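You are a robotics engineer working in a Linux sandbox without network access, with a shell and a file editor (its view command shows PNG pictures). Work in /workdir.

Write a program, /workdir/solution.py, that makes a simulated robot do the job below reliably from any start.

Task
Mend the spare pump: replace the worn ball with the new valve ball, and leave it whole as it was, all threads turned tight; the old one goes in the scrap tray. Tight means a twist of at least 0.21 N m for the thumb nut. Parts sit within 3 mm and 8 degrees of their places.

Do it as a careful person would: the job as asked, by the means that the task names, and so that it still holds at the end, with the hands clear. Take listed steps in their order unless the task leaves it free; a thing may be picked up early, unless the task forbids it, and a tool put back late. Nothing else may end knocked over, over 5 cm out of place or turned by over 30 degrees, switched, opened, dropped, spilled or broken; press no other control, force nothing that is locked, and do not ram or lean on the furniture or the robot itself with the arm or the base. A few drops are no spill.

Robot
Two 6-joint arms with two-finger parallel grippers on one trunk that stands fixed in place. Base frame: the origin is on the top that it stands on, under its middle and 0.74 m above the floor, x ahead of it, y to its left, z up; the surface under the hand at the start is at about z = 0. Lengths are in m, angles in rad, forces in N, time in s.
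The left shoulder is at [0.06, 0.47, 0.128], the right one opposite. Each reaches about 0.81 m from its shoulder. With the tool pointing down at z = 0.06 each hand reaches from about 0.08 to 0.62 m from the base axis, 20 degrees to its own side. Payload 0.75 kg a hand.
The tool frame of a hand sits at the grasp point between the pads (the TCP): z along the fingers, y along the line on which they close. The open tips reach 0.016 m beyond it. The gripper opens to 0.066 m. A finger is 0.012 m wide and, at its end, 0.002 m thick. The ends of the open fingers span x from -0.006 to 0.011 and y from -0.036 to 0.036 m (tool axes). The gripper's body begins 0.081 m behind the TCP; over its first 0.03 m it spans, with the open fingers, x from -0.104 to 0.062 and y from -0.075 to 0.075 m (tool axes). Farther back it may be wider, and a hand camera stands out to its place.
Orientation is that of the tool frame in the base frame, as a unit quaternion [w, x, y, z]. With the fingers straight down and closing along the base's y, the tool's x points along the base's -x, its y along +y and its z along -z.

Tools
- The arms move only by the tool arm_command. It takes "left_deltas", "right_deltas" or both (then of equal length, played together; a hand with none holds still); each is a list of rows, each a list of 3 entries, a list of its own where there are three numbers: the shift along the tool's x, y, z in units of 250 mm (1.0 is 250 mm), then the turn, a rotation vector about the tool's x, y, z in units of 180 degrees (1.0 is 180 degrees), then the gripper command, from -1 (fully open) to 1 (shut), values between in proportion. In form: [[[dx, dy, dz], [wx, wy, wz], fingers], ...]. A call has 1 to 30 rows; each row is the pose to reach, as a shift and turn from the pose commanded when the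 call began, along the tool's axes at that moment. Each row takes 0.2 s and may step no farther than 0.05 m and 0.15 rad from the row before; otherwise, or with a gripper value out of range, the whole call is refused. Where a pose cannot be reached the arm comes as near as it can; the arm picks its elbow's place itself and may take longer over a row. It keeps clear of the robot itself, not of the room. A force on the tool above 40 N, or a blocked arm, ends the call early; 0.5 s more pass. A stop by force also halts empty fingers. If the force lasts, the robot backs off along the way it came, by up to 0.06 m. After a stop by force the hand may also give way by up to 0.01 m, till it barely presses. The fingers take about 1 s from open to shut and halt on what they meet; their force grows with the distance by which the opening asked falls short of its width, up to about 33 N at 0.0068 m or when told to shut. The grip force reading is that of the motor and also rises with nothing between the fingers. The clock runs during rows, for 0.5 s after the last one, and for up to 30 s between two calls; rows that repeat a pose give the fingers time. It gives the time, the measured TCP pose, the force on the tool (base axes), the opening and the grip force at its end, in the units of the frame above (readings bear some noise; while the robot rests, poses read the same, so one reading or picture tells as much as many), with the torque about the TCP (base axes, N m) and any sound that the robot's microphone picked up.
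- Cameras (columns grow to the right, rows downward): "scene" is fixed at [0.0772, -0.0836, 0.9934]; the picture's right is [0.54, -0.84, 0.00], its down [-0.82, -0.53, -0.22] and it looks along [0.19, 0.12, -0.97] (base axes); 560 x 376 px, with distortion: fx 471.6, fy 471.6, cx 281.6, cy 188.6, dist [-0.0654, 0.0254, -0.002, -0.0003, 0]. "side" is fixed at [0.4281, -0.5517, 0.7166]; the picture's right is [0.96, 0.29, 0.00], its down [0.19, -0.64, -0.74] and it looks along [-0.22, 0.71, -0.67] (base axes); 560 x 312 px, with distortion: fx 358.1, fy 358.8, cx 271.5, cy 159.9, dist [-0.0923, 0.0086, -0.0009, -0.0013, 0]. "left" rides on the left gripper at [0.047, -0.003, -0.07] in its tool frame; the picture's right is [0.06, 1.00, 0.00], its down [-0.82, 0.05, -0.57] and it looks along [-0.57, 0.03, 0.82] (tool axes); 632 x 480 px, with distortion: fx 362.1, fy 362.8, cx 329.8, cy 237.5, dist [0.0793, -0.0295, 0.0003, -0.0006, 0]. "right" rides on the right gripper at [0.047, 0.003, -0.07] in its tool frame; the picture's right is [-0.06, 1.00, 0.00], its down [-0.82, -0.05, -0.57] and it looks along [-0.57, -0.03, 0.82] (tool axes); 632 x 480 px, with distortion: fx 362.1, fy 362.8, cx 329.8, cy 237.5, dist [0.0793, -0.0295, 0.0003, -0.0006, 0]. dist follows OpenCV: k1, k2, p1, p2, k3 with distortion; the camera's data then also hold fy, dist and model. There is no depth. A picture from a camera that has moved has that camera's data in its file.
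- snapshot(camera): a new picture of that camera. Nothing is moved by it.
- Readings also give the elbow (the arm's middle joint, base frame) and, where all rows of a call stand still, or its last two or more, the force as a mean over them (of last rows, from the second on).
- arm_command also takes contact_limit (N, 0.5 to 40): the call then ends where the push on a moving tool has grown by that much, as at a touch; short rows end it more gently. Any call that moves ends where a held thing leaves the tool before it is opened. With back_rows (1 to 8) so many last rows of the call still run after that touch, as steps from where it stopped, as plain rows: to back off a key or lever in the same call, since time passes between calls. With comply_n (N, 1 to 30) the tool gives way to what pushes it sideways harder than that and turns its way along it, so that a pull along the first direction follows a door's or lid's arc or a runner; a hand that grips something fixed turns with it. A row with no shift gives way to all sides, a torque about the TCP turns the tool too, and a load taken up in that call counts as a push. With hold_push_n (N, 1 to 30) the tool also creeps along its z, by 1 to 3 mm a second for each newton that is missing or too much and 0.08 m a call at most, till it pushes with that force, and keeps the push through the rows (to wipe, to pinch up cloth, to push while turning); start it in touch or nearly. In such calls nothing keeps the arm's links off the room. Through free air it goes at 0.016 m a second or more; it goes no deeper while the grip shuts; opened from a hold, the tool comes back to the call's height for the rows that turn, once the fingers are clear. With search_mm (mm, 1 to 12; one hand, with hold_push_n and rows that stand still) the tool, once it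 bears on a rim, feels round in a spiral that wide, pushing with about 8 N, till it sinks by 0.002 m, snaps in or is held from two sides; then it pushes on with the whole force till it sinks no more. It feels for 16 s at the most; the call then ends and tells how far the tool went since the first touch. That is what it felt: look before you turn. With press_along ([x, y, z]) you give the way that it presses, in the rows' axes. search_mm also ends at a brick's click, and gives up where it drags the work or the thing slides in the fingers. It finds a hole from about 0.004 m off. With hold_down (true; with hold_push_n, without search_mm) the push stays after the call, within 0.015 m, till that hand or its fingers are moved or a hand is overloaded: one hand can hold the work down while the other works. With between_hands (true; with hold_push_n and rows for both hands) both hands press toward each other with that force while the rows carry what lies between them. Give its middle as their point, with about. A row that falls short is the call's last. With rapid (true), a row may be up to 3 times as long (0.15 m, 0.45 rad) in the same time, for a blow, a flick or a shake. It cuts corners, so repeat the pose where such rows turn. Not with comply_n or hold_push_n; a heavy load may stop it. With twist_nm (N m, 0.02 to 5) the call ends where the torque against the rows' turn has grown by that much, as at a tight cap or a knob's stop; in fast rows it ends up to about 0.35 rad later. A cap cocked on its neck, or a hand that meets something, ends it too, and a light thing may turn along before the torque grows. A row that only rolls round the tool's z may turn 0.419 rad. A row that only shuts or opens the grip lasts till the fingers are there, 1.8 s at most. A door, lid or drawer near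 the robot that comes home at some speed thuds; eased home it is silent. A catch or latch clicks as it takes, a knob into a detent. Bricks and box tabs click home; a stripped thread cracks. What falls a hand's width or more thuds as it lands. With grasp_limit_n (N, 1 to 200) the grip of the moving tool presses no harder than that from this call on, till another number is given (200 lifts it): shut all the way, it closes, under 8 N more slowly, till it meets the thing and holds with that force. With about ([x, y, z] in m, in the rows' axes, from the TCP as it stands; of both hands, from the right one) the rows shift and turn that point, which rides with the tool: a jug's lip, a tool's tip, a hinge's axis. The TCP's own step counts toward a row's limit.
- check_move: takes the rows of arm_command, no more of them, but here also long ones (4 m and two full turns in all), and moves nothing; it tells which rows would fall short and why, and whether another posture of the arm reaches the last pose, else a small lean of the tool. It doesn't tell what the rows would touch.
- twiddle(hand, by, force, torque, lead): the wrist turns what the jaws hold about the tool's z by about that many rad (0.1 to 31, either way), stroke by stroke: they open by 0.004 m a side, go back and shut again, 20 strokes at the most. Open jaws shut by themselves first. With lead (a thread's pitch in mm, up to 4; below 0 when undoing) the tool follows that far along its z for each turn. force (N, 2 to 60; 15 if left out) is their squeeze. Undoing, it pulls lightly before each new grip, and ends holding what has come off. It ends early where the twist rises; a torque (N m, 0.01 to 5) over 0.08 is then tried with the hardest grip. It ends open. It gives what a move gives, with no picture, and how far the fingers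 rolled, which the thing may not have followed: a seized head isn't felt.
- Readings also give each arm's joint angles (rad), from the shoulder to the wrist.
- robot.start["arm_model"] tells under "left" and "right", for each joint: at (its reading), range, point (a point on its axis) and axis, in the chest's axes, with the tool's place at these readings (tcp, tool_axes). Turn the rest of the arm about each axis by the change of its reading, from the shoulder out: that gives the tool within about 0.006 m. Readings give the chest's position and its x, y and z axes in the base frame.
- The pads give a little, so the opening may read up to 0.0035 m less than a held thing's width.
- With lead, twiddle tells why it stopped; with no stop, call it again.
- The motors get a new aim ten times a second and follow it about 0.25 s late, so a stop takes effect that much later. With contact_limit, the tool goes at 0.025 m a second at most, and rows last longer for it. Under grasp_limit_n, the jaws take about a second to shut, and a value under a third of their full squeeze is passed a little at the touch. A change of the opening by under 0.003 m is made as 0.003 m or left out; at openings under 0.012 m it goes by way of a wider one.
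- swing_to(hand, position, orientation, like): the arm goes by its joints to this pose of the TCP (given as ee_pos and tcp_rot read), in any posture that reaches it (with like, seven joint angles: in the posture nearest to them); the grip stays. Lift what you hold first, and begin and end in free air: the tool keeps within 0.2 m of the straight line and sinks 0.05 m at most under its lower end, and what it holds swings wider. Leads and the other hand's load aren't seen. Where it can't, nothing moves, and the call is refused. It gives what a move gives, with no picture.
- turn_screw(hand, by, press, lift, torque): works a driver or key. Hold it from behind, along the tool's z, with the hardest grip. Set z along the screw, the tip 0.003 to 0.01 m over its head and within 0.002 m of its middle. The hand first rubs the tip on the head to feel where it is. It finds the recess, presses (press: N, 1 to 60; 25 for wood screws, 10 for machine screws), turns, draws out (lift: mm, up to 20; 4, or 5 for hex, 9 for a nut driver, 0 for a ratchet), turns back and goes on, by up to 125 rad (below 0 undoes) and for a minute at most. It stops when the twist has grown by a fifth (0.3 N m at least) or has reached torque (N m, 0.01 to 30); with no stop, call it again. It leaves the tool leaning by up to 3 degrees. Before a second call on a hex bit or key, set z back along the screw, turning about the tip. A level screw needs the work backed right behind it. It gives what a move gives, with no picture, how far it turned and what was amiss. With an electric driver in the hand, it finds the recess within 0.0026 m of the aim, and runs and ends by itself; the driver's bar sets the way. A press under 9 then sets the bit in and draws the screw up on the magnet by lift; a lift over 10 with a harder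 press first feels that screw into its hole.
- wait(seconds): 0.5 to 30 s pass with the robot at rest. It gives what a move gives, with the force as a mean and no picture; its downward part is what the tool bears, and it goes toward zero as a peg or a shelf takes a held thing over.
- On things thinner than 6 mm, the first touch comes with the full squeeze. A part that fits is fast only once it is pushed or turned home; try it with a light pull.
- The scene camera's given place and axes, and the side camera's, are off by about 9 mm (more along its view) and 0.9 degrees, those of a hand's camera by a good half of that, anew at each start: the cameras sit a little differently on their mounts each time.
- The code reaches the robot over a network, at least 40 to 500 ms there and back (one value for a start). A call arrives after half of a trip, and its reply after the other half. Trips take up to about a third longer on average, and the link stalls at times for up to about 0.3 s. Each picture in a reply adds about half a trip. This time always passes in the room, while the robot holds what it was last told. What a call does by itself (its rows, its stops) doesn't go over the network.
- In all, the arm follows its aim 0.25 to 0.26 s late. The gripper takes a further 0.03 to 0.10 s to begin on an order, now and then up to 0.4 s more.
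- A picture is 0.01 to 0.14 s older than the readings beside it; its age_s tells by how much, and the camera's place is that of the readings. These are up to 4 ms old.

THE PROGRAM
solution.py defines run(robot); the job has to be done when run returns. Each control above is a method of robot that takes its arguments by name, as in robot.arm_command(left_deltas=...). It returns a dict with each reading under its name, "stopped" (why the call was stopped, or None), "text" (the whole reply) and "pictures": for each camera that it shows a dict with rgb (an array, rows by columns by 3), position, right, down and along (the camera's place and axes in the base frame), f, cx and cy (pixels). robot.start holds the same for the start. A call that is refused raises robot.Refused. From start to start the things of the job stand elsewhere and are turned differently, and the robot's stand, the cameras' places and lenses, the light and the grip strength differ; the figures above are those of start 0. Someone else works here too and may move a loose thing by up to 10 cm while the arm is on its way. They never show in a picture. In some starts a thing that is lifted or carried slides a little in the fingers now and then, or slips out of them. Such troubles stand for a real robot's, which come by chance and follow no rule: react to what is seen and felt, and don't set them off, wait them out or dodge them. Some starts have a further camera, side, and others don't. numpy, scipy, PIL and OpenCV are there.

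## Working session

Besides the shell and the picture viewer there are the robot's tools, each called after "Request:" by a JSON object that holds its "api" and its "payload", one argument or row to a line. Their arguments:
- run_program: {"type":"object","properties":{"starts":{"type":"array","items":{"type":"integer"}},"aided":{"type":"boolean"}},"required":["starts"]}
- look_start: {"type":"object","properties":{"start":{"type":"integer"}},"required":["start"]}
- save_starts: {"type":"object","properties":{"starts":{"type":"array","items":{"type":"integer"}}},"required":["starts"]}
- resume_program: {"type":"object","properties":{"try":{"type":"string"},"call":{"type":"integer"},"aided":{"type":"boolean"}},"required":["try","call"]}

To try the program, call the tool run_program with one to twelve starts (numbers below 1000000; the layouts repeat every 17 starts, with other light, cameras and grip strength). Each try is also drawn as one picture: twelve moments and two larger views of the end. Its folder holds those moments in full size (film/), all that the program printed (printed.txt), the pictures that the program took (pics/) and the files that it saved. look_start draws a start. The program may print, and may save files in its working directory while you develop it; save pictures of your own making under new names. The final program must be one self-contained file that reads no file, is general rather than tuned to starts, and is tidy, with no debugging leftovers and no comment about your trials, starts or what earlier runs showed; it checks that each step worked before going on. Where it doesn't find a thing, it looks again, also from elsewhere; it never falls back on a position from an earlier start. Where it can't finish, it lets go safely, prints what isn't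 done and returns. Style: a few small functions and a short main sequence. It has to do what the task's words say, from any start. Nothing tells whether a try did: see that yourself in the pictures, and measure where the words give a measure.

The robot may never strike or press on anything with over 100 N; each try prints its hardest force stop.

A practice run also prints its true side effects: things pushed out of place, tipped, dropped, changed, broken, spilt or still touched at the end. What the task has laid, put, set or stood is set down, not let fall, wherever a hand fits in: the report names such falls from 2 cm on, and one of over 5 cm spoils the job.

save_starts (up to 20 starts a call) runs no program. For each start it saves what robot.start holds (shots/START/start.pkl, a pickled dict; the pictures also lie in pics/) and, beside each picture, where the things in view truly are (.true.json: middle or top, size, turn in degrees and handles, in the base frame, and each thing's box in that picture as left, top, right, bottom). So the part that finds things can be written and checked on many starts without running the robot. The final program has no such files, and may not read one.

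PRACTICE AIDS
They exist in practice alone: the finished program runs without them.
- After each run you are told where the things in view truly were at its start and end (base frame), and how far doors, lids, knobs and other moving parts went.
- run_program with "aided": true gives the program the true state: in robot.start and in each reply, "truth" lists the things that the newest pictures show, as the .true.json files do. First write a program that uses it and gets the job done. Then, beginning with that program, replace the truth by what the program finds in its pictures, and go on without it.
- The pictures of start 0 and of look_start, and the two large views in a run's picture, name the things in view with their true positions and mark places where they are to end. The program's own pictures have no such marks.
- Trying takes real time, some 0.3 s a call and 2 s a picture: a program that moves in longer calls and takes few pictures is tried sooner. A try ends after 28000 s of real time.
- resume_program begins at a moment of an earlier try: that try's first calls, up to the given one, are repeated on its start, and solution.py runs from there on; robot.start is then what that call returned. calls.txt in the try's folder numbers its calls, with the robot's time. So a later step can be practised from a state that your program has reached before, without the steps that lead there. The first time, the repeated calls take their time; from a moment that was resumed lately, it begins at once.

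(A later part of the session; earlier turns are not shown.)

```bash
cd /workdir && cat dev/head.py src/10_geom.py src/25_parts.py src/40_arm.py
```

```text
"""Mend the spare pump: put the new valve ball in place of the worn one.

The thumb nuts, the manifold and the worn ball's cage come off and are stood on free places on the table. The worn
ball goes into the scrap tray and the new one onto its seat; then the parts go back and the nuts are turned tight.

Things are found by colour in the fixed cameras and measured by fitting their shapes to the edges in a hand's camera.
The pump is fixed to the table, so the sight of it also tells how far a hand truly is from its readings.
A step that does not check out is begun afresh from where the parts then are.
"""
import contextlib
import copy
import itertools

import cv2
import numpy as np
from scipy.spatial.transform import Rotation

MM = 0.001
UP = np.array([0.0, 0.0, 1.0])


class Trouble(Exception):
    """The job cannot go on."""


class Mishap(Trouble):
    """A step did not work out and may be tried again."""


# ---------------------------------------------------------------- poses

def pose(place=(0, 0, 0), turn=(0, 0, 0)):
    """A 4 x 4 pose from a place and a rotation vector."""
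    frame = np.eye(4)
    frame[:3, :3] = cv2.Rodrigues(np.array(turn, float))[0]
    frame[:3, 3] = place
    return frame


def inv(frame):
    return np.linalg.inv(frame)


def apply(frame, points):
    return np.asarray(points) @ frame[:3, :3].T + frame[:3, 3]


def nudged(frame, change):
    """The frame shifted by change[:3] and turned about its origin by change[3:], in its parent's axes."""
    result = pose(frame[:3, 3] + change[:3], change[3:] if len(change) > 3 else (0, 0, 0))
    result[:3, :3] = result[:3, :3] @ frame[:3, :3]
    return result


def raised(frame, height):
    return nudged(frame, UP * height)


def backed(tool, distance):
    return tool @ pose(-UP * distance)


def gap(start, end):
    """The change with which nudged takes start to end."""
    return np.r_[end[:3, 3] - start[:3, 3], Rotation.from_matrix(end[:3, :3] @ start[:3, :3].T).as_rotvec()]


def size(vector):
    return np.linalg.norm(vector, axis=-1)


def unit(vector):
    return vector / np.maximum(size(vector), 1e-12)[..., None]


def heading(frame):
    return np.arctan2(-frame[0, 1], frame[1, 1])


def angle(one, other):
    return np.arctan2(size(np.cross(one, other)), np.dot(one, other))


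def downward(place, yaw=0.0):
    """The tool pose with the fingers straight down; at yaw 0 they close along y."""
    return pose(place, (0, 0, yaw)) @ pose(turn=(0, np.pi, 0))


# ---------------------------------------------------------------- the parts, each upright on its own origin

DECK, PLATE, COLLAR = 88 * MM, 10 * MM, 8 * MM  # heights of the pump's body, the manifold's plate and a seat
STUD_Y, SEAT_Y = 110 * MM, 45 * MM  # from the pump's middle
THREAD, PITCH = 8 * MM, 1.25 * MM  # a nut's whole travel, and its travel for each turn
BALL_RADIUS = 11 * MM
TIGHT = 0.21  # N m

BODY = [block(27, 128, 72, 88), block(51.2, 110, 0, 4), block(37, 36, 8, 66, False), block(30, 88, 8, 68, False)]
BODY += [turned([(4, 88), (4, 113)], y, sides=16) for y in (110, -110)]
BODY += [turned([(17.5, 88), (17.5, 96)], y) for y in (45, -45)]
MANIFOLD = [block(27, 128, 0, 10), turned([(15, 50), (15, 68)], sides=6), turned([(6.8, 68), (6.8, 68.06)]),
            block(12, 25, 18, 42, False), block(9, 9, 40, 50, False)]
MANIFOLD += [turned([(23.6, 10), (23.6, 43.3), (20, 47.3)], y) for y in (45, -45)]
NUT = [turned([(8.5, 0), (8.5, 13)]), turned([(13.85, 13), (13.85, 22.4), (13.15, 24)], sides=72),
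       turned([(5.1, -0.06), (4.3, 24.06)], sides=30)]
CAGE = [turned([(17, 26.1), (17, 27.7), (14.4, 30.2)]), turned([(8.85, 30.2), (8.85, 30.26)], sides=24),
        turned([(16.6, 4), (16.6, 27)]), turned([(17, 0.1), (17, 8)]), turned([(14, 0.04), (14, 0.1)])]
BALL = [turned([(11 * np.sin(a), -11 * np.cos(a)) for a in np.linspace(0.1, np.pi - 0.1, 16)], sides=30)]
TRAY = [block(45, 60, 0, 4)]
TRAY += [block(2, 60, 0, 30).at(pose((x, 0, 0))) for x in (-0.043, 0.043)]
TRAY += [block(45, 2, 0, 30).at(pose((0, y, 0))) for y in (-0.058, 0.058)]
REST = [block(20, 75, 0, 12)]
LEAFLET = [Solid([[(96, 210, 0), (-96, 210, 0), (-96, -210, 0), (96, -210, 0)],
                  [(46, 210, 265), (42, 210, 265), (42, -210, 265), (46, -210, 265)]], False)]
WALLS = [block(600, 50, 0, 600, False).at(pose((0, 0.63, 0))), block(50, 900, 0, 600, False).at(pose((0.49, 0, 0)))]
ROBOT = [turned([(55, 0), (55, 12), (40, 45)], sides=12), turned([(26, 0), (26, 800)], sides=12)]
ROBOT += [turned([(105, 0), (105, 30), (70, 180)], y, 12, 60) for y in (470, -470)]


# ---------------------------------------------------------------- the arms

WIDE = 0.066  # the gripper's full opening
WRIST, LINKS = 0.2, 0.606  # from the TCP to the wrist; upper arm and forearm together
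STRETCH, JUT = 0.596, 0.022  # limits: from shoulder to wrist; the elbow out to the side
BEND, ROLL = 2.14, 2.9  # limits of the wrist's angles
CRUISE = 0.225  # the height at which a hand travels


def hand_points(opening):
    """Points on the fingers, the camera, the gripper's body and the wrist, in the tool frame."""
    finger = np.linspace([(8, 2, 16), (-3, 2, 16), (8, 0, 16), (-3, 0, 16)],
                         [(21, 34, -55), (-27, 34, -55), (21, 5, -55), (-27, 5, -55)], 8)
    finger = finger.reshape(-1, 3) + (0, opening / MM / 2, 0)
    boxes = (np.mgrid[25:72:3j, -22:22:3j, -58:-57], np.mgrid[-104:62:8j, -75:75:7j, -111:-81:2j],
             np.mgrid[-55:55:3j, -55:55:3j, -240:-140:4j])
    return np.vstack([finger, finger * (1, -1, 1), *(box.reshape(3, -1).T for box in boxes)]) * MM


def lean_of(tool):
    """The turn that takes the fingers from straight down to their direction."""
    return unit(np.cross(-UP, tool[:3, 2])) * angle(-UP, tool[:3, 2])


class Arm:
    """One arm. aim is the commanded pose of its tool, read what the motors tell, tool where it truly is.

    load is the part in its fingers and hold that part's pose in the tool frame. peep is the lean of the grip
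    with which its camera still sees past the edge of a held manifold.
    """

    def __init__(self, robot, side):
        self.robot, self.side, self.sign = robot, side, 1 if side == "left" else -1
        self.shoulder = np.add(robot.start["arm_model"][side]["point"][1], robot.start["chest position"])
        self.mount = (pose((0.047, -0.0029 * self.sign, -0.07), (0, 0, -0.06 * self.sign))
                      @ pose(turn=(0, -np.radians(35), 0)) @ pose(turn=(0, 0, np.pi / 2)))
        self.home = downward(self.shoulder * (1, 0.9, 0) + (0.22, 0, 0.27))
        self.error, self.peep = np.zeros((2, 3)), 0.0
        self.opening, self.cast, self.load, self.hold = WIDE, None, None, np.eye(4)
        self.note(robot.start)
        self.aim, self.unsure, self.stops = self.read, True, 0

    def note(self, reply):
        turn = Rotation.from_quat(np.roll(reply[self.side + "_tcp_rot"], -1)).as_rotvec()
        self.read = pose(reply[self.side + "_ee_pos"], turn)
        self.force = np.array(reply[self.side + "_force"])
        self.torque = np.array(reply[self.side + "_ft_torque"])
        self.width = reply[self.side + "_gripper_width"]
        self.joints = reply[self.side + "_joint angles"]
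        self.stopped = "out of reach" if "out of reach" in reply["text"] else reply["stopped"]

    def bearing(self, place):
        return np.arctan2(place[1] - self.shoulder[1], place[0] - self.shoulder[0])

    def plane(self, frame):
        """The axes that turn with the arm; the error of the readings is kept in these."""
        return pose(turn=UP * self.bearing(frame[:3, 3]))[:3, :3]

    def error_at(self, frame):
        return (self.error @ self.plane(frame).T).ravel()

    @property
    def tool(self):
        return nudged(self.read, self.error_at(self.read))

    @tool.setter
    def tool(self, frame):
        self.error = gap(self.read, frame).reshape(2, 3) @ self.plane(frame)

    def posture(self, frame):
        """A tool pose as place, lean (2) and the wrist's roll from the middle of its range."""
        lean = lean_of(frame)
        roll = heading(pose(turn=-lean) @ frame) - self.bearing(frame[:3, 3])
        return np.r_[frame[:3, 3], lean[:2], (roll + np.pi) % (2 * np.pi) - np.pi]

    def frame(self, posture):
        return nudged(downward(posture[:3], posture[5] + self.bearing(posture)), np.r_[0, 0, 0, posture[3:5], 0])

    def wrist(self, frame):
        return frame[:3, 3] - WRIST * frame[:3, 2] - self.shoulder

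    def limits(self, frame):
        """The arm's stretch, how far its elbow juts out sideways, and the sizes of the wrist's three angles."""
        wrist = self.wrist(frame)
        slope, fold = np.arcsin(unit(wrist)[2]), np.arccos(min(1, size(wrist) / LINKS))
        forearm = pose(turn=UP * np.arctan2(wrist[1], wrist[0])) @ pose(turn=(0, np.pi / 2 + fold - slope, 0))
        jut = self.sign * unit(wrist[:2])[1] * min(0, np.cos(slope + fold)) * LINKS / 2
        return size(wrist), jut, *np.abs(Rotation.from_matrix((inv(forearm) @ frame)[:3, :3]).as_euler("ZYZ"))

    def strain(self, frame):
        """A cost for the wrist's roll and the arm's stretch, steep near the limits."""
        stretch, jut, *_ = self.limits(frame)
        return 0.3 * abs(self.posture(frame)[5]) + 8 * stretch + 300 * max(0, stretch - 0.58, jut - JUT)

    def reaches(self, goal):
        """Whether the arm gets to a tool pose clear of the mast and well within its limits."""
        frame = nudged(goal, -self.error_at(goal))
        stretch, jut, twist, bend, roll = self.limits(frame)
        mast = size(np.linspace(self.shoulder, self.shoulder + self.wrist(frame), 20)[:, :2]).min()
        return (0.22 < stretch < STRETCH and jut < JUT and size(self.wrist(frame)[:2]) > 0.16 and mast > 0.075
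                and twist < 1.25 and 0.3 < bend < BEND and max(roll, abs(self.posture(frame)[5])) < 2.7)

    def within_reach(self, frame):
        """The pose, shifted outward till the elbow stays in, and leaned as far as it takes to reach it."""
        axis = unit(np.cross(frame[:3, 2], frame[:3, 3] - self.shoulder))
        for _ in range(400):
            stretch, jut, _, bend, _ = self.limits(frame)
            if jut > JUT:
                frame = nudged(frame, self.plane(frame)[:, 0] * MM)
            elif stretch > STRETCH or bend > BEND:
                frame = nudged(frame, np.r_[0, 0, 0, 0.008 * axis])
            else:
                return frame
        raise Mishap(f"the {self.side} arm does not reach {frame[:3, 3].round(2)}")

    def path(self, start, goals):
        """Poses from start through the goals, each no more than a row from the last."""
        frames = []
        for a, b in itertools.pairwise(map(self.posture, [start, *goals])):
            turn = size((b - a)[3:5]) + abs(b[5] + self.bearing(b) - a[5] - self.bearing(a))
            count = int(max(size((b - a)[:3]) / 0.04, turn / 0.13) + 0.999)
            frames += [self.within_reach(self.frame(p)) for p in np.linspace(a, b, count + 1)[1:]]
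        return frames

    def rows(self, changes):
        """Shifts and turns in the tool's axes, as the robot takes them."""
        fingers = 1 - 2 * self.opening / WIDE
        return {self.side + "_deltas": [[list(row[:3] / 0.25), list(row[3:] / np.pi), fingers] for row in changes]}

    def clears_base(self, goal):
        """Whether the hand gets to a tool pose, and a little farther, without meeting the arm's own base."""
        change = gap(np.eye(4), inv(self.aim) @ backed(nudged(goal, -self.error_at(goal)), -4 * MM))
        return (size(goal[:2, 3] - self.shoulder[:2]) > 0.23
                or "no clear posture" not in self.robot.check_move(**self.rows([change]))["text"])

    def send(self, changes, **options):
        self.note(self.robot.arm_command(**self.rows(changes), **options))
        self.aim = self.aim @ pose(changes[-1][:3], changes[-1][3:])
        lag = gap(self.read, self.aim)
        if self.stopped or "hold_push_n" in options or size(lag[:3]) > 0.05 or size(lag[3:]) > 0.15:
            self.aim, self.unsure = self.read, True
        self.mind_load()

    def mind_load(self):
        """Keep track of the load; one that is gone has fallen about where the hand is."""
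        if self.load:
            self.load.frame = self.tool @ self.hold
        if self.load and not self.holding():
            self.load.lost = True
            raise Mishap(f"the {self.unload().name} slipped out of the fingers")

    def play(self, frames, **options):
        """Command these poses one after the other."""
        rows = [self.aim]
        for frame in frames:
            start, change = rows[-1], gap(rows[-1], frame)
            count = int(max(size(change[:3]) / 0.048, size(change[3:]) / 0.145)) + 1
            rows += [nudged(start, change * (k + 1) / count) for k in range(count)]
        for first in range(1, len(rows), 20):
            self.send([gap(np.eye(4), inv(self.aim) @ row) for row in rows[first:first + 20]], **options)
            if self.stopped:
                self.stops += self.stopped != "out of reach"
                raise (Mishap if self.stops < 4 else Trouble)(f"the {self.side} arm was stopped: {self.stopped}")

    def move(self, *goals):
        """Take the true tool through the goals; it comes to rest a few millimetres off."""
        self.play(self.path(self.aim, [nudged(goal, -self.error_at(goal)) for goal in goals]))

    def route(self, goal):
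        """The corners of a way up, across and down, or straight to a goal close by; off the table it backs out."""
        away, start = gap(self.tool, goal), backed(self.tool, max(0, 0.085 - self.tool[2, 3]))
        if size(away[:2]) < 0.02 and size(away[3:]) < 0.3:
            return self.tool, self.tool, goal
        height = CRUISE + 0.4 * self.hold[2, 3]
        return start, *(raised(frame, max(0, height - frame[2, 3])) for frame in (start, goal))

    def steady(self):
        """After a stop, a swing on the spot at home makes the commanded pose known again."""
        if self.unsure:
            turn = np.roll(Rotation.from_matrix(self.home[:3, :3]).as_quat(), 1)
            self.note(self.robot.swing_to(hand=self.side, position=list(self.home[:3, 3]), orientation=list(turn),
                                          like=list(self.joints)))
            self.aim, self.unsure = self.home, False

    def miss(self, goal):
        """How far the load, or the empty tool, is from where it would be with the tool at the goal."""
        return gap(self.tool @ self.hold, goal @ self.hold)

    def nudge(self, change):
        self.play([self.within_reach(nudged(self.aim @ self.hold, change) @ inv(self.hold))])

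    def settle(self, goal, across, upright, tries):
        """Work off what the joints' friction has left between the tool and the goal; give way to what is in the way."""
        for _ in range(tries):
            miss = self.miss(goal)
            st(self, 'settle ' + g6(miss))  #D
            if self.force[2] > 9:
                miss[2] = 4 * MM
                goal = raised(goal, self.tool[2, 3] + MM - goal[2, 3])
            elif size(miss[:2]) < across and abs(miss[2]) < upright or size(self.force) > 18:
                break
            self.nudge(miss * (0.8, 0.8, 0.8 * (abs(miss[2]) > upright / 2), 0.3, 0.3, 0.8))

    def lower(self, goal):
        """Sink to the goal in small steps; True where something bears the load before that."""
        free = self.force[2]
        for _ in range(40):
            miss, height = self.miss(goal), self.read[2, 3]
            if miss[2] > -1.5 * MM:
                break
            self.nudge(np.r_[miss[:2] * 0.7, -3 * MM, miss[3:] * 0.5])
            st(self, 'lower ' + g6(self.miss(goal)))  #D
            if height - self.read[2, 3] > 2 * MM:
                free = min(self.force[2], free + 1)
            if self.force[2] - max(free, 0) > 6:
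                return True
        return False

    def lift(self, height):
        """Draw the load straight up in small steps; False where it is held fast."""
        start, aim = self.tool, self.aim
        for _ in range(40):
            miss = self.miss(start)
            st(self, 'lift ' + g6(miss))  #D
            if -miss[2] > height:
                return True
            if self.force[2] < -12.5 - self.load.weight:
                break
            self.nudge(np.r_[miss[:2] * 0.7, 4 * MM if -miss[2] < 3 * MM else 7 * MM])
        self.play([aim])
        return False

    def grip(self, opening, **options):
        self.opening = opening
        self.send([np.zeros(6)], **options)

    def holding(self):
        return self.width > self.opening + 2 * MM

    def holds_straight(self):
        return not self.load.lost and angle(self.hold[:3, 2], -UP) < 0.28

    def unload(self):
        part, self.load, self.hold = self.load, None, np.eye(4)
        return part

    def roll_to(self, roll, shift=(0, 0, 0), **options):
        """Turn about the tool's own axis, shifting a little on the way."""
        turn = roll - self.posture(self.aim)[5]
        change = np.r_[shift @ self.aim[:3, :3], 0, 0, -turn]
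        self.send(np.linspace(np.zeros(6), change, int(abs(turn) / 0.415) + 2)[1:], **options)

    def look(self):
        picture = Picture(self.robot.snapshot(camera=self.side)["pictures"][self.side], self.cast)
        picture.frame = self.tool @ self.mount
        picture.blind = finger_mask(picture, self.mount, self.width)
        return picture

    def calibrate(self):
        """Learn how the camera sits on the hand, from the open fingers; against another background if need be."""
        for yaw in (0, -0.7, 0.7, -1.4):
            self.move(nudged(self.home, np.r_[0, 0, 0, UP * yaw * self.sign]))
            picture = Picture(self.robot.snapshot(camera=self.side)["pictures"][self.side])
            mount, share = camera_mount(picture, self.mount, self.width)
            say('mount', share)  #D
            if share > 0.65:
                edge_row = picture.pixels(apply(inv(mount), (0.027, 0, 0.066)))[1]
                self.mount, self.cast, self.peep = mount, picture.cast, max(0, 32 - edge_row) / 220
                return
        raise Trouble(f"the {self.side} hand's camera does not make out the fingers")
```

```bash
cd /workdir && cat src/60_bench.py src/70_find.py
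```

```text
# ---------------------------------------------------------------- what the robot knows of the bench

LEANS = np.radians([0, 12, -12, 24, -24, 36, -36])
PAD = 9 * MM  # how far beyond the TCP a part is gripped
SLACK, PINCH = 14 * MM, 10 * MM  # the opening asked for, over and under a part's width
DEAR, BLOCKED = 30, 220  # the costs of a poor and of an impossible choice


class Part:
    """A loose part: place is where it belongs on the pump, frame where it is, unless it is lost.

    It is gripped waist above its origin, where it is girth across. Lifted by entry from its place, it is clear
    of its neighbours; from play above it, it settles by itself. tilts are the angles at which it can come to rest.
    """

    def __init__(self, name, shape, colour, y, z, waist, girth, entry, play, tilts=(), weight=0.0):
        self.name, self.shape, self.colour, self.weight = name, shape, colour, weight
        self.waist, self.girth, self.entry, self.play = waist * MM, girth * MM, entry * MM, play * MM
        self.place, self.tilts = pose((0, y, z)), np.radians(tilts)
        self.middle = UP * np.vstack([solid.corners for solid in shape])[:, 2].mean()
        self.frame, self.fitted, self.lost = self.place, True, shape is BALL

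    @property
    def on_edge(self):
        return self.shape is MANIFOLD and self.frame[2, 2] < 0.5

    @property
    def width(self):
        return PLATE if self.on_edge else self.girth

    def solids(self):
        return placed(self.shape, self.frame)

    def bottom(self, frame):
        return min(apply(frame, solid.corners)[:, 2].min() for solid in self.shape)

    def yaws(self, frame):
        """The turns about the upright that leave the part at this pose looking the same."""
        return np.radians(np.arange(-180, 180, 15 if self.shape is not MANIFOLD and abs(frame[2, 2]) > 0.97 else 180))

    def grasps(self):
        """Tool poses that have the part between the pads and clear what it rests on, each with a cost."""
        waist, points = apply(self.frame, UP * self.waist), hand_points(self.width + SLACK)
        floor, axis = self.bottom(self.frame), self.frame[:3, 2]
        rolls = LEANS[:5] if self.shape is not MANIFOLD and abs(axis[2]) < 0.7 else [0]
        for yaw, lean, roll in itertools.product(self.yaws(self.frame), LEANS, rolls):
            tool = downward(waist, heading(self.frame) + yaw) @ pose(turn=(0, lean, 0))
            tool = backed(nudged(tool, np.r_[0, 0, 0, roll * axis]), PAD)
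            tool = raised(tool, max(0, floor + 2.5 * MM - apply(tool, points)[:, 2].min()))
            if self.shape is BALL:
                yield tool, 6 * abs(lean)
            elif not (lean and self.fitted):
                yield tool, 30 * angle(-tool[:3, 2], axis) + 15 * abs(roll)

    def edge_grasps(self):
        """The same for the upper edge of the manifold's plate."""
        side = np.sign(self.frame[2, 0])
        edge = self.frame @ pose((side * 0.024, 0, PLATE / 2), (0, -side * np.pi / 2, 0))
        for roll, lean in itertools.product((np.pi / 2, -np.pi / 2), LEANS):
            yield edge @ pose(turn=UP * roll) @ pose(turn=(0, lean, 0)), 30 * abs(lean)

    def placings(self, frame, hold):
        """Tool poses that stand the part, held like that, at a pose or as near to upright as can be, with costs."""
        floor, most = self.bottom(frame), np.radians(52) if self.shape is MANIFOLD else LEANS.max()
        for yaw, lean in itertools.product(self.yaws(frame), LEANS if self.shape is BALL else [0]):
            tool = frame @ pose(turn=UP * yaw) @ pose(turn=(0, lean, 0)) @ inv(hold)
            excess = unit(lean_of(tool)) * max(0, size(lean_of(tool)) - most)
            tool = nudged(tool @ hold, np.r_[0, 0, 0, -excess]) @ inv(hold)
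            cost = 6 * abs(lean) + abs(yaw) * (15 if self.shape is MANIFOLD else 4 * (self.shape is CAGE))
            yield raised(tool, floor - self.bottom(tool @ hold)), cost


class Bench:
    """The arms, the pump with its parts and the things round it."""

    def __init__(self, robot):
        self.robot = robot
        self.arms = [Arm(robot, side) for side in ("left", "right")]
        self.nuts = [Part(name, NUT, "brass", y, DECK + PLATE, 17, 27, 15, 3, (68, 90, 180))
                     for name, y in (("left nut", STUD_Y), ("right nut", -STUD_Y))]
        self.cages = [Part(name, CAGE, "white", y, DECK + COLLAR, 20, 34, 23, 3, (90, 180))
                      for name, y in (("cage", -SEAT_Y), ("other cage", SEAT_Y))]
        self.manifold = Part("manifold", MANIFOLD, "slate", 0, DECK, 57, 30, 38, 6.5, (27, -27, 95, -95), weight=5)
        self.worn_ball = Part("worn ball", BALL, "wood", -SEAT_Y, DECK + 20 * MM, 2, 22, 3, 9)
        self.new_ball = Part("new ball", BALL, "green", -SEAT_Y, DECK + 20 * MM, 0, 22, 3, 9)
        self.new_ball.fitted = False
        self.parts = [*self.nuts, *self.cages, self.manifold, self.worn_ball, self.new_ball]
        self.pump = self.tray = self.rest = self.leaflet = self.room = self.headroom = None
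        self.scene_error = np.zeros(3)
        self.attempt, self.chosen, self.failed = 0, np.eye(4), []

    def assembly(self, but=None):
        """The pump as it stands now."""
        if self.pump is None:
            return []
        return sum((part.solids() for part in self.parts if part.fitted and not part.lost and part is not but),
                   placed(BODY, self.pump))

    def obstacles(self, but=None):
        things = [(WALLS, self.pump), (LEAFLET, self.leaflet), (TRAY, self.tray), (REST, self.rest)]
        things += [(part.shape, part.frame) for part in self.parts
                   if not (part.fitted or part.lost or part is but or self.holder(part))]
        return sum((placed(*thing) for thing in things if thing[1] is not None), ROBOT + self.assembly(but))

    def holder(self, part):
        return next((arm for arm in self.arms if arm.load is part), None)

    def clearances(self, arm, tools):
        """The room that a hand and its load have at each of some poses."""
        load = placed(arm.load.shape, arm.hold) if arm.load else []
        points = np.vstack([hand_points(WIDE), *(solid.corners for solid in load)])
        points = np.array([apply(tool, points) for tool in tools])
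        return np.min([solid.distances(points) for solid in self.obstacles()], (0, 2))

    def travel(self, arm, goal):
        """Take a hand to a pose, by a detour where the straight way is narrower than its ends."""
        out, up, over = arm.route(goal)
        room = self.clearances(arm, [up, *arm.path(up, [over])])
        detour = np.array([0.17, 0.2 * arm.sign, max(up[2, 3], over[2, 3])])
        narrow = bool(room.min() < min(0.04, room[0], room[-1]) - 0.015)
        if narrow: say('DROP detour', room.min())  #D
        arm.move(out, up, *[downward(detour, arm.bearing(detour))] * narrow, over, goal)

    def make_way(self, arm=None):
        """Take the arms home, all but one."""
        for other in self.arms:
            if other is not arm:
                if size(gap(other.tool, other.home)[:3]) > 0.05:
                    self.travel(other, other.home)
                other.steady()

    def visit(self, arm, goal):
        self.make_way(arm)
        self.travel(arm, goal)

    def overview(self, camera="scene"):
        """A picture from a fixed camera, with the arms out of the way."""
        self.make_way()
        picture = Picture(self.robot.snapshot(camera=camera)["pictures"][camera])
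        picture.frame = nudged(picture.frame, -self.scene_error * (camera == "scene"))
        return picture

    def stand_pump(self, frame):
        self.pump = pose(frame[:3, 3] * (1, 1, 0), UP * heading(frame))
        for part in self.parts:
            part.frame = self.pump @ part.place

    def sight(self, arm, picture, leeway=(0.008, 0.05)):
        """Learn from the hand's picture of the pump where the tool truly is."""
        seen, _ = locate(picture.without(arm.load.solids() if arm.load else []),
                         placed(self.assembly(), inv(arm.tool)), inv(arm.mount), np.repeat(leeway, 3))
        if seen is None:
            raise Mishap(f"the {arm.side} hand's camera does not make out the pump")
        arm.tool = arm.tool @ inv(arm.mount @ seen)
        picture.frame = arm.tool @ arm.mount
        arm.mind_load()
        say('err', arm.side, g6(arm.error.ravel()))  #D

    def ways(self, part, options, arms):
        """For (tool pose, cost) options, the (cost, arm, tool pose) within reach.

        Lack of room adds to the cost, and so does likeness to a pose that has failed.
        """
        ways = [(cost, arm, tool) for tool, cost in options for arm in arms
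                if arm.reaches(tool) and arm.reaches(backed(tool, 0.04))]
        if not ways:
            raise Mishap(f"no hand reaches the place for the {part.name}")
        hand = hand_points(part.width + SLACK)
        points = np.array([[apply(backed(tool, back), hand) for _, _, tool in ways] for back in (0, 0.06)])
        room, entrance = np.min([solid.distances(points) for solid in self.obstacles(part)], 0)
        extras = np.sum(np.exp(-room / (7 * MM)) + 10 * (room < MM), 1) + BLOCKED * (entrance.min(1) < 3 * MM)
        extras += 45 * np.exp(-room[:, hand[:, 2] < -0.05].min(1).clip(-4 * MM) / (5 * MM))
        for other in self.failed:
            extras += [12 * np.exp(-size(gap(tool, other) * np.repeat((20, 5), 3))) for _, _, tool in ways]
        return [(cost + extra + arm.strain(backed(tool, part.entry + 0.03)), arm, tool)
                for (cost, arm, tool), extra in zip(ways, extras)]

    def prices(self, part, frame):
        """What it costs each arm to put a part at a pose, more than it costs the better one."""
        ways = self.ways(part, part.placings(frame, inv(downward(UP * (part.waist + PAD)))), self.arms)
        costs = {arm: min([way[0] for way in ways if way[1] is arm], default=np.inf) for arm in self.arms}
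        return {arm: min(cost - min(costs.values()), DEAR) for arm, cost in costs.items()}

    def choose(self, part, options, prices):
        """The best arm and tool pose among the options; prices tells which arms may serve, and at what cost."""
        for cost, arm, tool in sorted(self.ways(part, options, prices), key=lambda way: way[0] + prices[way[1]])[:40]:
            if cost < BLOCKED and arm.clears_base(tool):
                say('plan', part.name, arm.side, round(cost, 1), np.degrees(arm.posture(tool)[3:]).round())  #D
                self.chosen = tool
                return arm, tool
        raise Mishap(f"there is no room for a hand round the {part.name}")

    def favour(self, *arms):
        return {arm: 0 if arm in arms else DEAR for arm in self.arms}


# ---------------------------------------------------------------- finding things

def views(bench):
    """Pictures of the table, from the fixed cameras and then from the hands."""
    for camera in ("scene", "side"):
        if camera in bench.robot.start["pictures"]:
            yield bench.overview(camera)
    for arm, y in itertools.product(bench.arms, (0.25, 0.1)):
        bench.visit(arm, downward((0.19, y * arm.sign, 0.29)))
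        yield arm.look()


def look_round(bench, finder, name):
    for picture in views(bench):
        frame = finder(picture)
        if frame is not None:
            return frame
    raise Mishap(f"the {name} is nowhere to be seen")


def take_stock(bench):
    """Note where the things round the pump are and how much room the bare table has; returns the picture."""
    picture = bench.overview()
    bench.leaflet = find_leaflet(picture)
    picture = picture.without(placed(LEAFLET, bench.leaflet) + bench.assembly(), 1)
    bench.tray = find_tray(picture)
    bench.rest = find_slab(picture, coloured(picture, "wood"), 0.02, 0.075, 0.01)
    ball = bench.new_ball
    if ball.lost and not bench.holder(ball):
        for place in patches(picture, ball.colour, BALL_RADIUS, 1.5, 10)[:1]:
            ball.frame, ball.lost = pose(place), False
    tall = [solid for solid in bench.obstacles() if solid.corners[:, 2].min() < 0.08 < solid.corners[:, 2].max()]
    bench.headroom = np.min([solid.distances(GRID + UP * 0.08) for solid in tall], 0)
    bench.room = np.minimum(bare_table(picture.without(bench.obstacles(), 0)), size(GRID - ball.frame[:3, 3]) - 0.045)
    return picture


def pin_pump(bench, arm):
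    """Correct the pump's place by a look along it, from farther back at later attempts; True if it hardly moved."""
    distance = 0.15 + 0.01 * bench.attempt
    bench.visit(arm, bench.pump @ downward((0, arm.sign * distance, CRUISE), -arm.sign * np.pi / 2))
    bench.sight(arm, arm.look(), (0.02, 0.06))
    shift = -arm.error_at(arm.read)[:3]
    bench.stand_pump(nudged(bench.pump, shift))
    arm.error[0, :2] = 0
    say('pump', bench.pump[:2, 3], heading(bench.pump))  #D
    return size(shift[:2]) < 8 * MM


def find(bench, ball):
    """Set up the cameras and find the pump, the things round it and the new ball."""
    bench.make_way()
    for arm in bench.arms:
        arm.error[:] = 0
        arm.calibrate()
    seen = look_round(bench, find_pump, "pump")
    bench.stand_pump(seen)
    if not any(pin_pump(bench, bench.arms[bench.attempt % 2]) for _ in range(3)):
        raise Mishap("the looks at the pump do not agree")
    bench.scene_error += gap(bench.pump, seen)[:3]
    take_stock(bench)
    if ball.lost:
        hover(bench, ball)


def leeway_of(part, shift, tilt):
    return [shift] * 3 + ([1e-4] * 3 if part.shape is BALL else [tilt, tilt, 0.1 if part.shape is MANIFOLD else 1e-4])


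def merit(part, frame, share):
    """How well a part fits at a pose, from the share of its edges that were found; less if it dips into the table."""
    return share + 10 * min(0, part.bottom(frame))


def measure(picture, part, frame, shift, tilt):
    """A part's pose from a picture (or None), sought round the given one, and its merit."""
    seen, share = locate(picture, part.shape, inv(picture.frame) @ frame, leeway_of(part, shift, tilt))
    return (None, 0.0) if seen is None else (picture.frame @ seen, merit(part, picture.frame @ seen, share))


def traces(bench, picture, part):
    """Poses, on the table or on the pump's deck, at which a picture shows something of a part's colour and size."""
    for level in (0, DECK + 0.004, DECK + 0.018):
        if part.shape is MANIFOLD:
            frames = [find_slab(picture, coloured(picture, part.colour), 0.027, half, level + height)
                      for half, height in ((0.128, PLATE), (0.078, 0.035))]
        else:
            frames = [pose(place * (1, 1, 0)) for place in patches(picture, part.colour, level + 0.018, 1.2, 20)[:8]]
        for frame in frames:
            if frame is not None and (not level or np.all(np.abs((inv(bench.pump) @ frame)[:2, 3]) < (0.04, 0.14))):
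                yield raised(frame, level)


def resting_poses(part, spot):
    """The ways in which a part may lie at a spot; the long manifold is taken to point about as it did."""
    if part.shape is MANIFOLD:
        slides, yaws = (0, 0.04, -0.04), [np.pi * (spot[:3, 1] @ part.frame[:3, 1] < 0)]
    else:
        slides, yaws = [0], np.radians(np.arange(0, 360, 30))
    for tilt, slide in itertools.product((0, *part.tilts), slides):
        for yaw in yaws if abs(np.cos(tilt)) < 0.99 else yaws[:1]:
            frame = pose((0, slide, 0), UP * yaw) @ pose(turn=(0, tilt, 0)) @ pose(-part.middle)
            yield spot @ raised(frame, -part.bottom(frame))


def footing(part, frame):
    """The spot on which a part rests at a pose."""
    return pose((*apply(frame, part.middle)[:2], part.bottom(frame)), UP * heading(frame))


def twins(bench, part):
    """The parts of the same shape whose places are known."""
    return [other for other in bench.parts if other is not part and not other.lost and other.shape is part.shape]


def plausible(bench, picture, part, frame):
    """Whether a part can be at a pose, and the picture has its colour there."""
    middle = apply(frame, part.middle)
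    return (all(solid.distances(middle) > -5 * MM for solid in placed(BODY, bench.pump)) and middle[0] > GRID[0, 0, 0]
            and all(size(middle - apply(twin.frame, twin.middle)) > 18 * MM for twin in twins(bench, part))
            and looks(picture, placed(part.shape, frame), part.colour))


def recognise(bench, picture, part, hints):
    """The pose at which a picture shows a part, however it lies; or None. hints are spots worth a try."""
    drawings = [] if part.shape is MANIFOLD else placed(LEAFLET, bench.leaflet)
    picture = picture.without(sum((twin.solids() for twin in twins(bench, part)), drawings))
    maps, best = edge_maps(picture), (0.5, None)

    def edges(eye):
        return outline(part.shape, eye)

    spots = *hints, *traces(bench, picture, part)
    for frame in itertools.chain([part.frame], *(resting_poses(part, spot) for spot in spots)):
        distance = size(gap(picture.frame, frame)[:3])
        reach = int(70 if part.shape is MANIFOLD else min(70, 8 / distance))
        for guess in shifted_guesses(picture, maps, edges, inv(picture.frame) @ frame, reach, int(distance < 0.52)):
            seen, share = fit_edges(picture, edges, guess, leeway_of(part, 0.005, 0.14), (reach // 5, 5, 3, 2, 2))
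            DEBUG(picture, part.shape, seen, share, None)  #D
            share *= picture.clear(picture.pixels(apply(seen, edges(inv(seen)[:3, 3])[0]))).mean() ** 0.3
            score = merit(part, picture.frame @ seen, share)
            if share > 0.62 and score > best[0] and plausible(bench, picture, part, picture.frame @ seen):
                best = score, picture.frame @ seen
    say('recognised', part.name, best[0])  #D
    return best[1]


def lookout(bench, place):
    """An arm and a tool pose from which its camera sees a place, or None."""
    arms = sorted(bench.arms, key=lambda arm: size(arm.shoulder - place))
    for back, roll, arm in itertools.product((0.04, 0.12), (0, 0.8, -0.8, 1.6, -1.6, 2.4, -2.4), arms):
        tool = downward(place * (1, 1, 0) + UP * CRUISE, arm.bearing(place) + roll) @ pose((back, 0, 0))
        if arm.reaches(tool) and bench.clearances(arm, [tool])[0] > 0.03:
            return arm, tool
    return None


def whereabouts(bench, part):
    """Poses at which a part may be: the last known one, then whatever a search in widening circles turns up."""
    last = part.frame[:3, 3]
    if not part.lost:
        yield part.frame
    hints = traces(bench, take_stock(bench).without(bench.obstacles(), 0), part)
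    sweep = map(pose, GRID[24:120:26, 20::25].reshape(-1, 3))
    hints, sweep = (sorted(spots, key=lambda spot: size(spot[:3, 3] - last)) for spots in (hints, sweep))
    on_pump = [raised(footing(part, bench.pump @ part.place), part.entry * share) for share in (0, 0.5, 0.9)]
    for arm, tool in filter(None, (lookout(bench, spot[:3, 3]) for spot in (pose(last), *hints[:2], *sweep))):
        arm.opening = WIDE
        bench.visit(arm, tool)
        frame = recognise(bench, arm.look(), part, hints[:2] + on_pump)
        cmp('found', bench, part, frame)  #D
        if frame is not None:
            yield frame


def gauge(picture, part, frame):
    """The pose of a part at rest, sought round the given one and, if it is loose, end for end as well; or None."""
    standing = frame[2, 2] > 0.99 and frame[2, 3] < 0.03
    leeway = (0.003, 0.015) if part.fitted else (0.01, 0.025 if standing else 0.12)
    frame, score = measure(picture, part, frame, *leeway)
    if frame is None or part.fitted or np.pi not in part.tilts:
        return frame
    other, rival = measure(picture, part, frame @ pose(2 * part.middle, (0, np.pi, 0)), *leeway)
    say('flip', round(score, 2), round(rival, 2))  #D
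    return other if rival > score + 0.06 else frame


def spot(bench, arm, part, tolerance=0.015):
    """Look at a part and note where it is; returns the picture if that is about where it was thought to be."""
    picture, expected = arm.look(), part.frame
    if part.fitted:
        bench.sight(arm, picture)
    frame = None if part.lost else gauge(picture, part, expected)
    if frame is None:
        part.fitted, part.lost = False, True
        frame = recognise(bench, picture, part, [footing(part, expected)])
        frame = None if frame is None else gauge(picture, part, frame)
    cmp('spot', bench, part, frame)  #D
    if frame is None:
        return None
    part.frame, part.lost = frame, False
    return picture if size(gap(expected, frame)[:3]) < tolerance and expected[:3, 2] @ frame[:3, 2] > 0.9 else None


def swung(tool, lean):
    """A tool pose turned about the line between its pads."""
    return tool @ pose(UP * PAD, (0, lean, 0)) @ pose(-UP * PAD)


def grasp_for(bench, part, prices):
    """The arm that is to take a part, and its grasp in the part's frame."""
    arm, tool = bench.choose(part, part.edge_grasps() if part.on_edge else part.grasps(), prices or bench.favour())
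    if part is bench.manifold and not (part.fitted or part.on_edge):
        tool = swung(tool, arm.peep)
    return arm, inv(part.frame) @ tool


def hover(bench, part, prices=None):
    """Find a part and bring an open hand over it; returns the arm, its grasp and a picture."""
    trouble = Trouble(f"the {part.name} is nowhere to be seen")
    for frame in whereabouts(bench, part):
        part.frame = frame
        for _ in range(3):
            try:
                arm, grasp = grasp_for(bench, part, prices)
            except Mishap as mishap:
                if not part.lost:
                    raise
                trouble = mishap
                break
            arm.opening = part.width + SLACK
            bench.visit(arm, backed(part.frame @ grasp, 0.06))
            picture = spot(bench, arm, part)
            if picture:
                return arm, grasp, picture
            if part.lost:
                break
    raise trouble


def check_hold(arm):
    """See how the load sits in the fingers, and mark it as lost if that does not show; returns the picture."""
    part, picture = arm.load, arm.look()
    between = copy.copy(picture)
    between.blind = picture.blind * (part.shape is MANIFOLD)
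    for swing in (0, 0.3, -0.3, 0.7, -0.7):
        frame, _ = measure(between, part, swung(arm.tool, swing) @ arm.hold, 0.003, 0.06)
        part.lost = frame is None
        if not part.lost:
            say('hold', g6(gap(arm.hold, inv(arm.tool) @ frame)), (inv(arm.tool) @ frame)[:3, 2:].T.ravel())  #D
            part.frame, arm.hold = frame, inv(arm.tool) @ frame
            break
    if part.shape is BALL:
        arm.hold[:3, :3] = downward(UP)[:3, :3]
    return picture


def redness(bench, cage):
    """Look down into a cage: the hue where its ball sits, below zero for green."""
    picture = hover(bench, cage)[2]
    inside = picture.mask(cage.solids()[1:2]) & picture.mask(placed(BALL, raised(cage.frame, 12 * MM)))
    say('redness', np.median(picture.hue[inside > 0], 0))  #D
    return np.median(picture.hue[inside > 0, 0])


def single_out(bench, ball):
    """Note which of the two cages holds the ball that is not green."""
    left, right = (redness(bench, cage) for cage in reversed(bench.cages))
    if not abs(left - right) > 0.25:
        raise Mishap("the worn ball cannot be told from the sound one")
    if left > right:
        for part in (*bench.cages, ball, bench.new_ball):
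            part.place[1, 3] *= -1
    for part in (*bench.cages, ball):
        part.frame, part.fitted, part.lost = bench.pump @ part.place, True, False


def red_round(picture, frame, margin):
    """Whether what shows within so many pixels of a ball at this pose is the tray's red."""
    ball = placed(BALL, frame)
    picture = picture.without(ball)
    ring = (picture.mask(ball, margin) > 0) & (picture.blind == 0)
    say('red', ring.sum(), coloured(picture, "red")[ring].mean())  #D
    return ring.any() and coloured(picture, "red")[ring].mean() > 0.7
```

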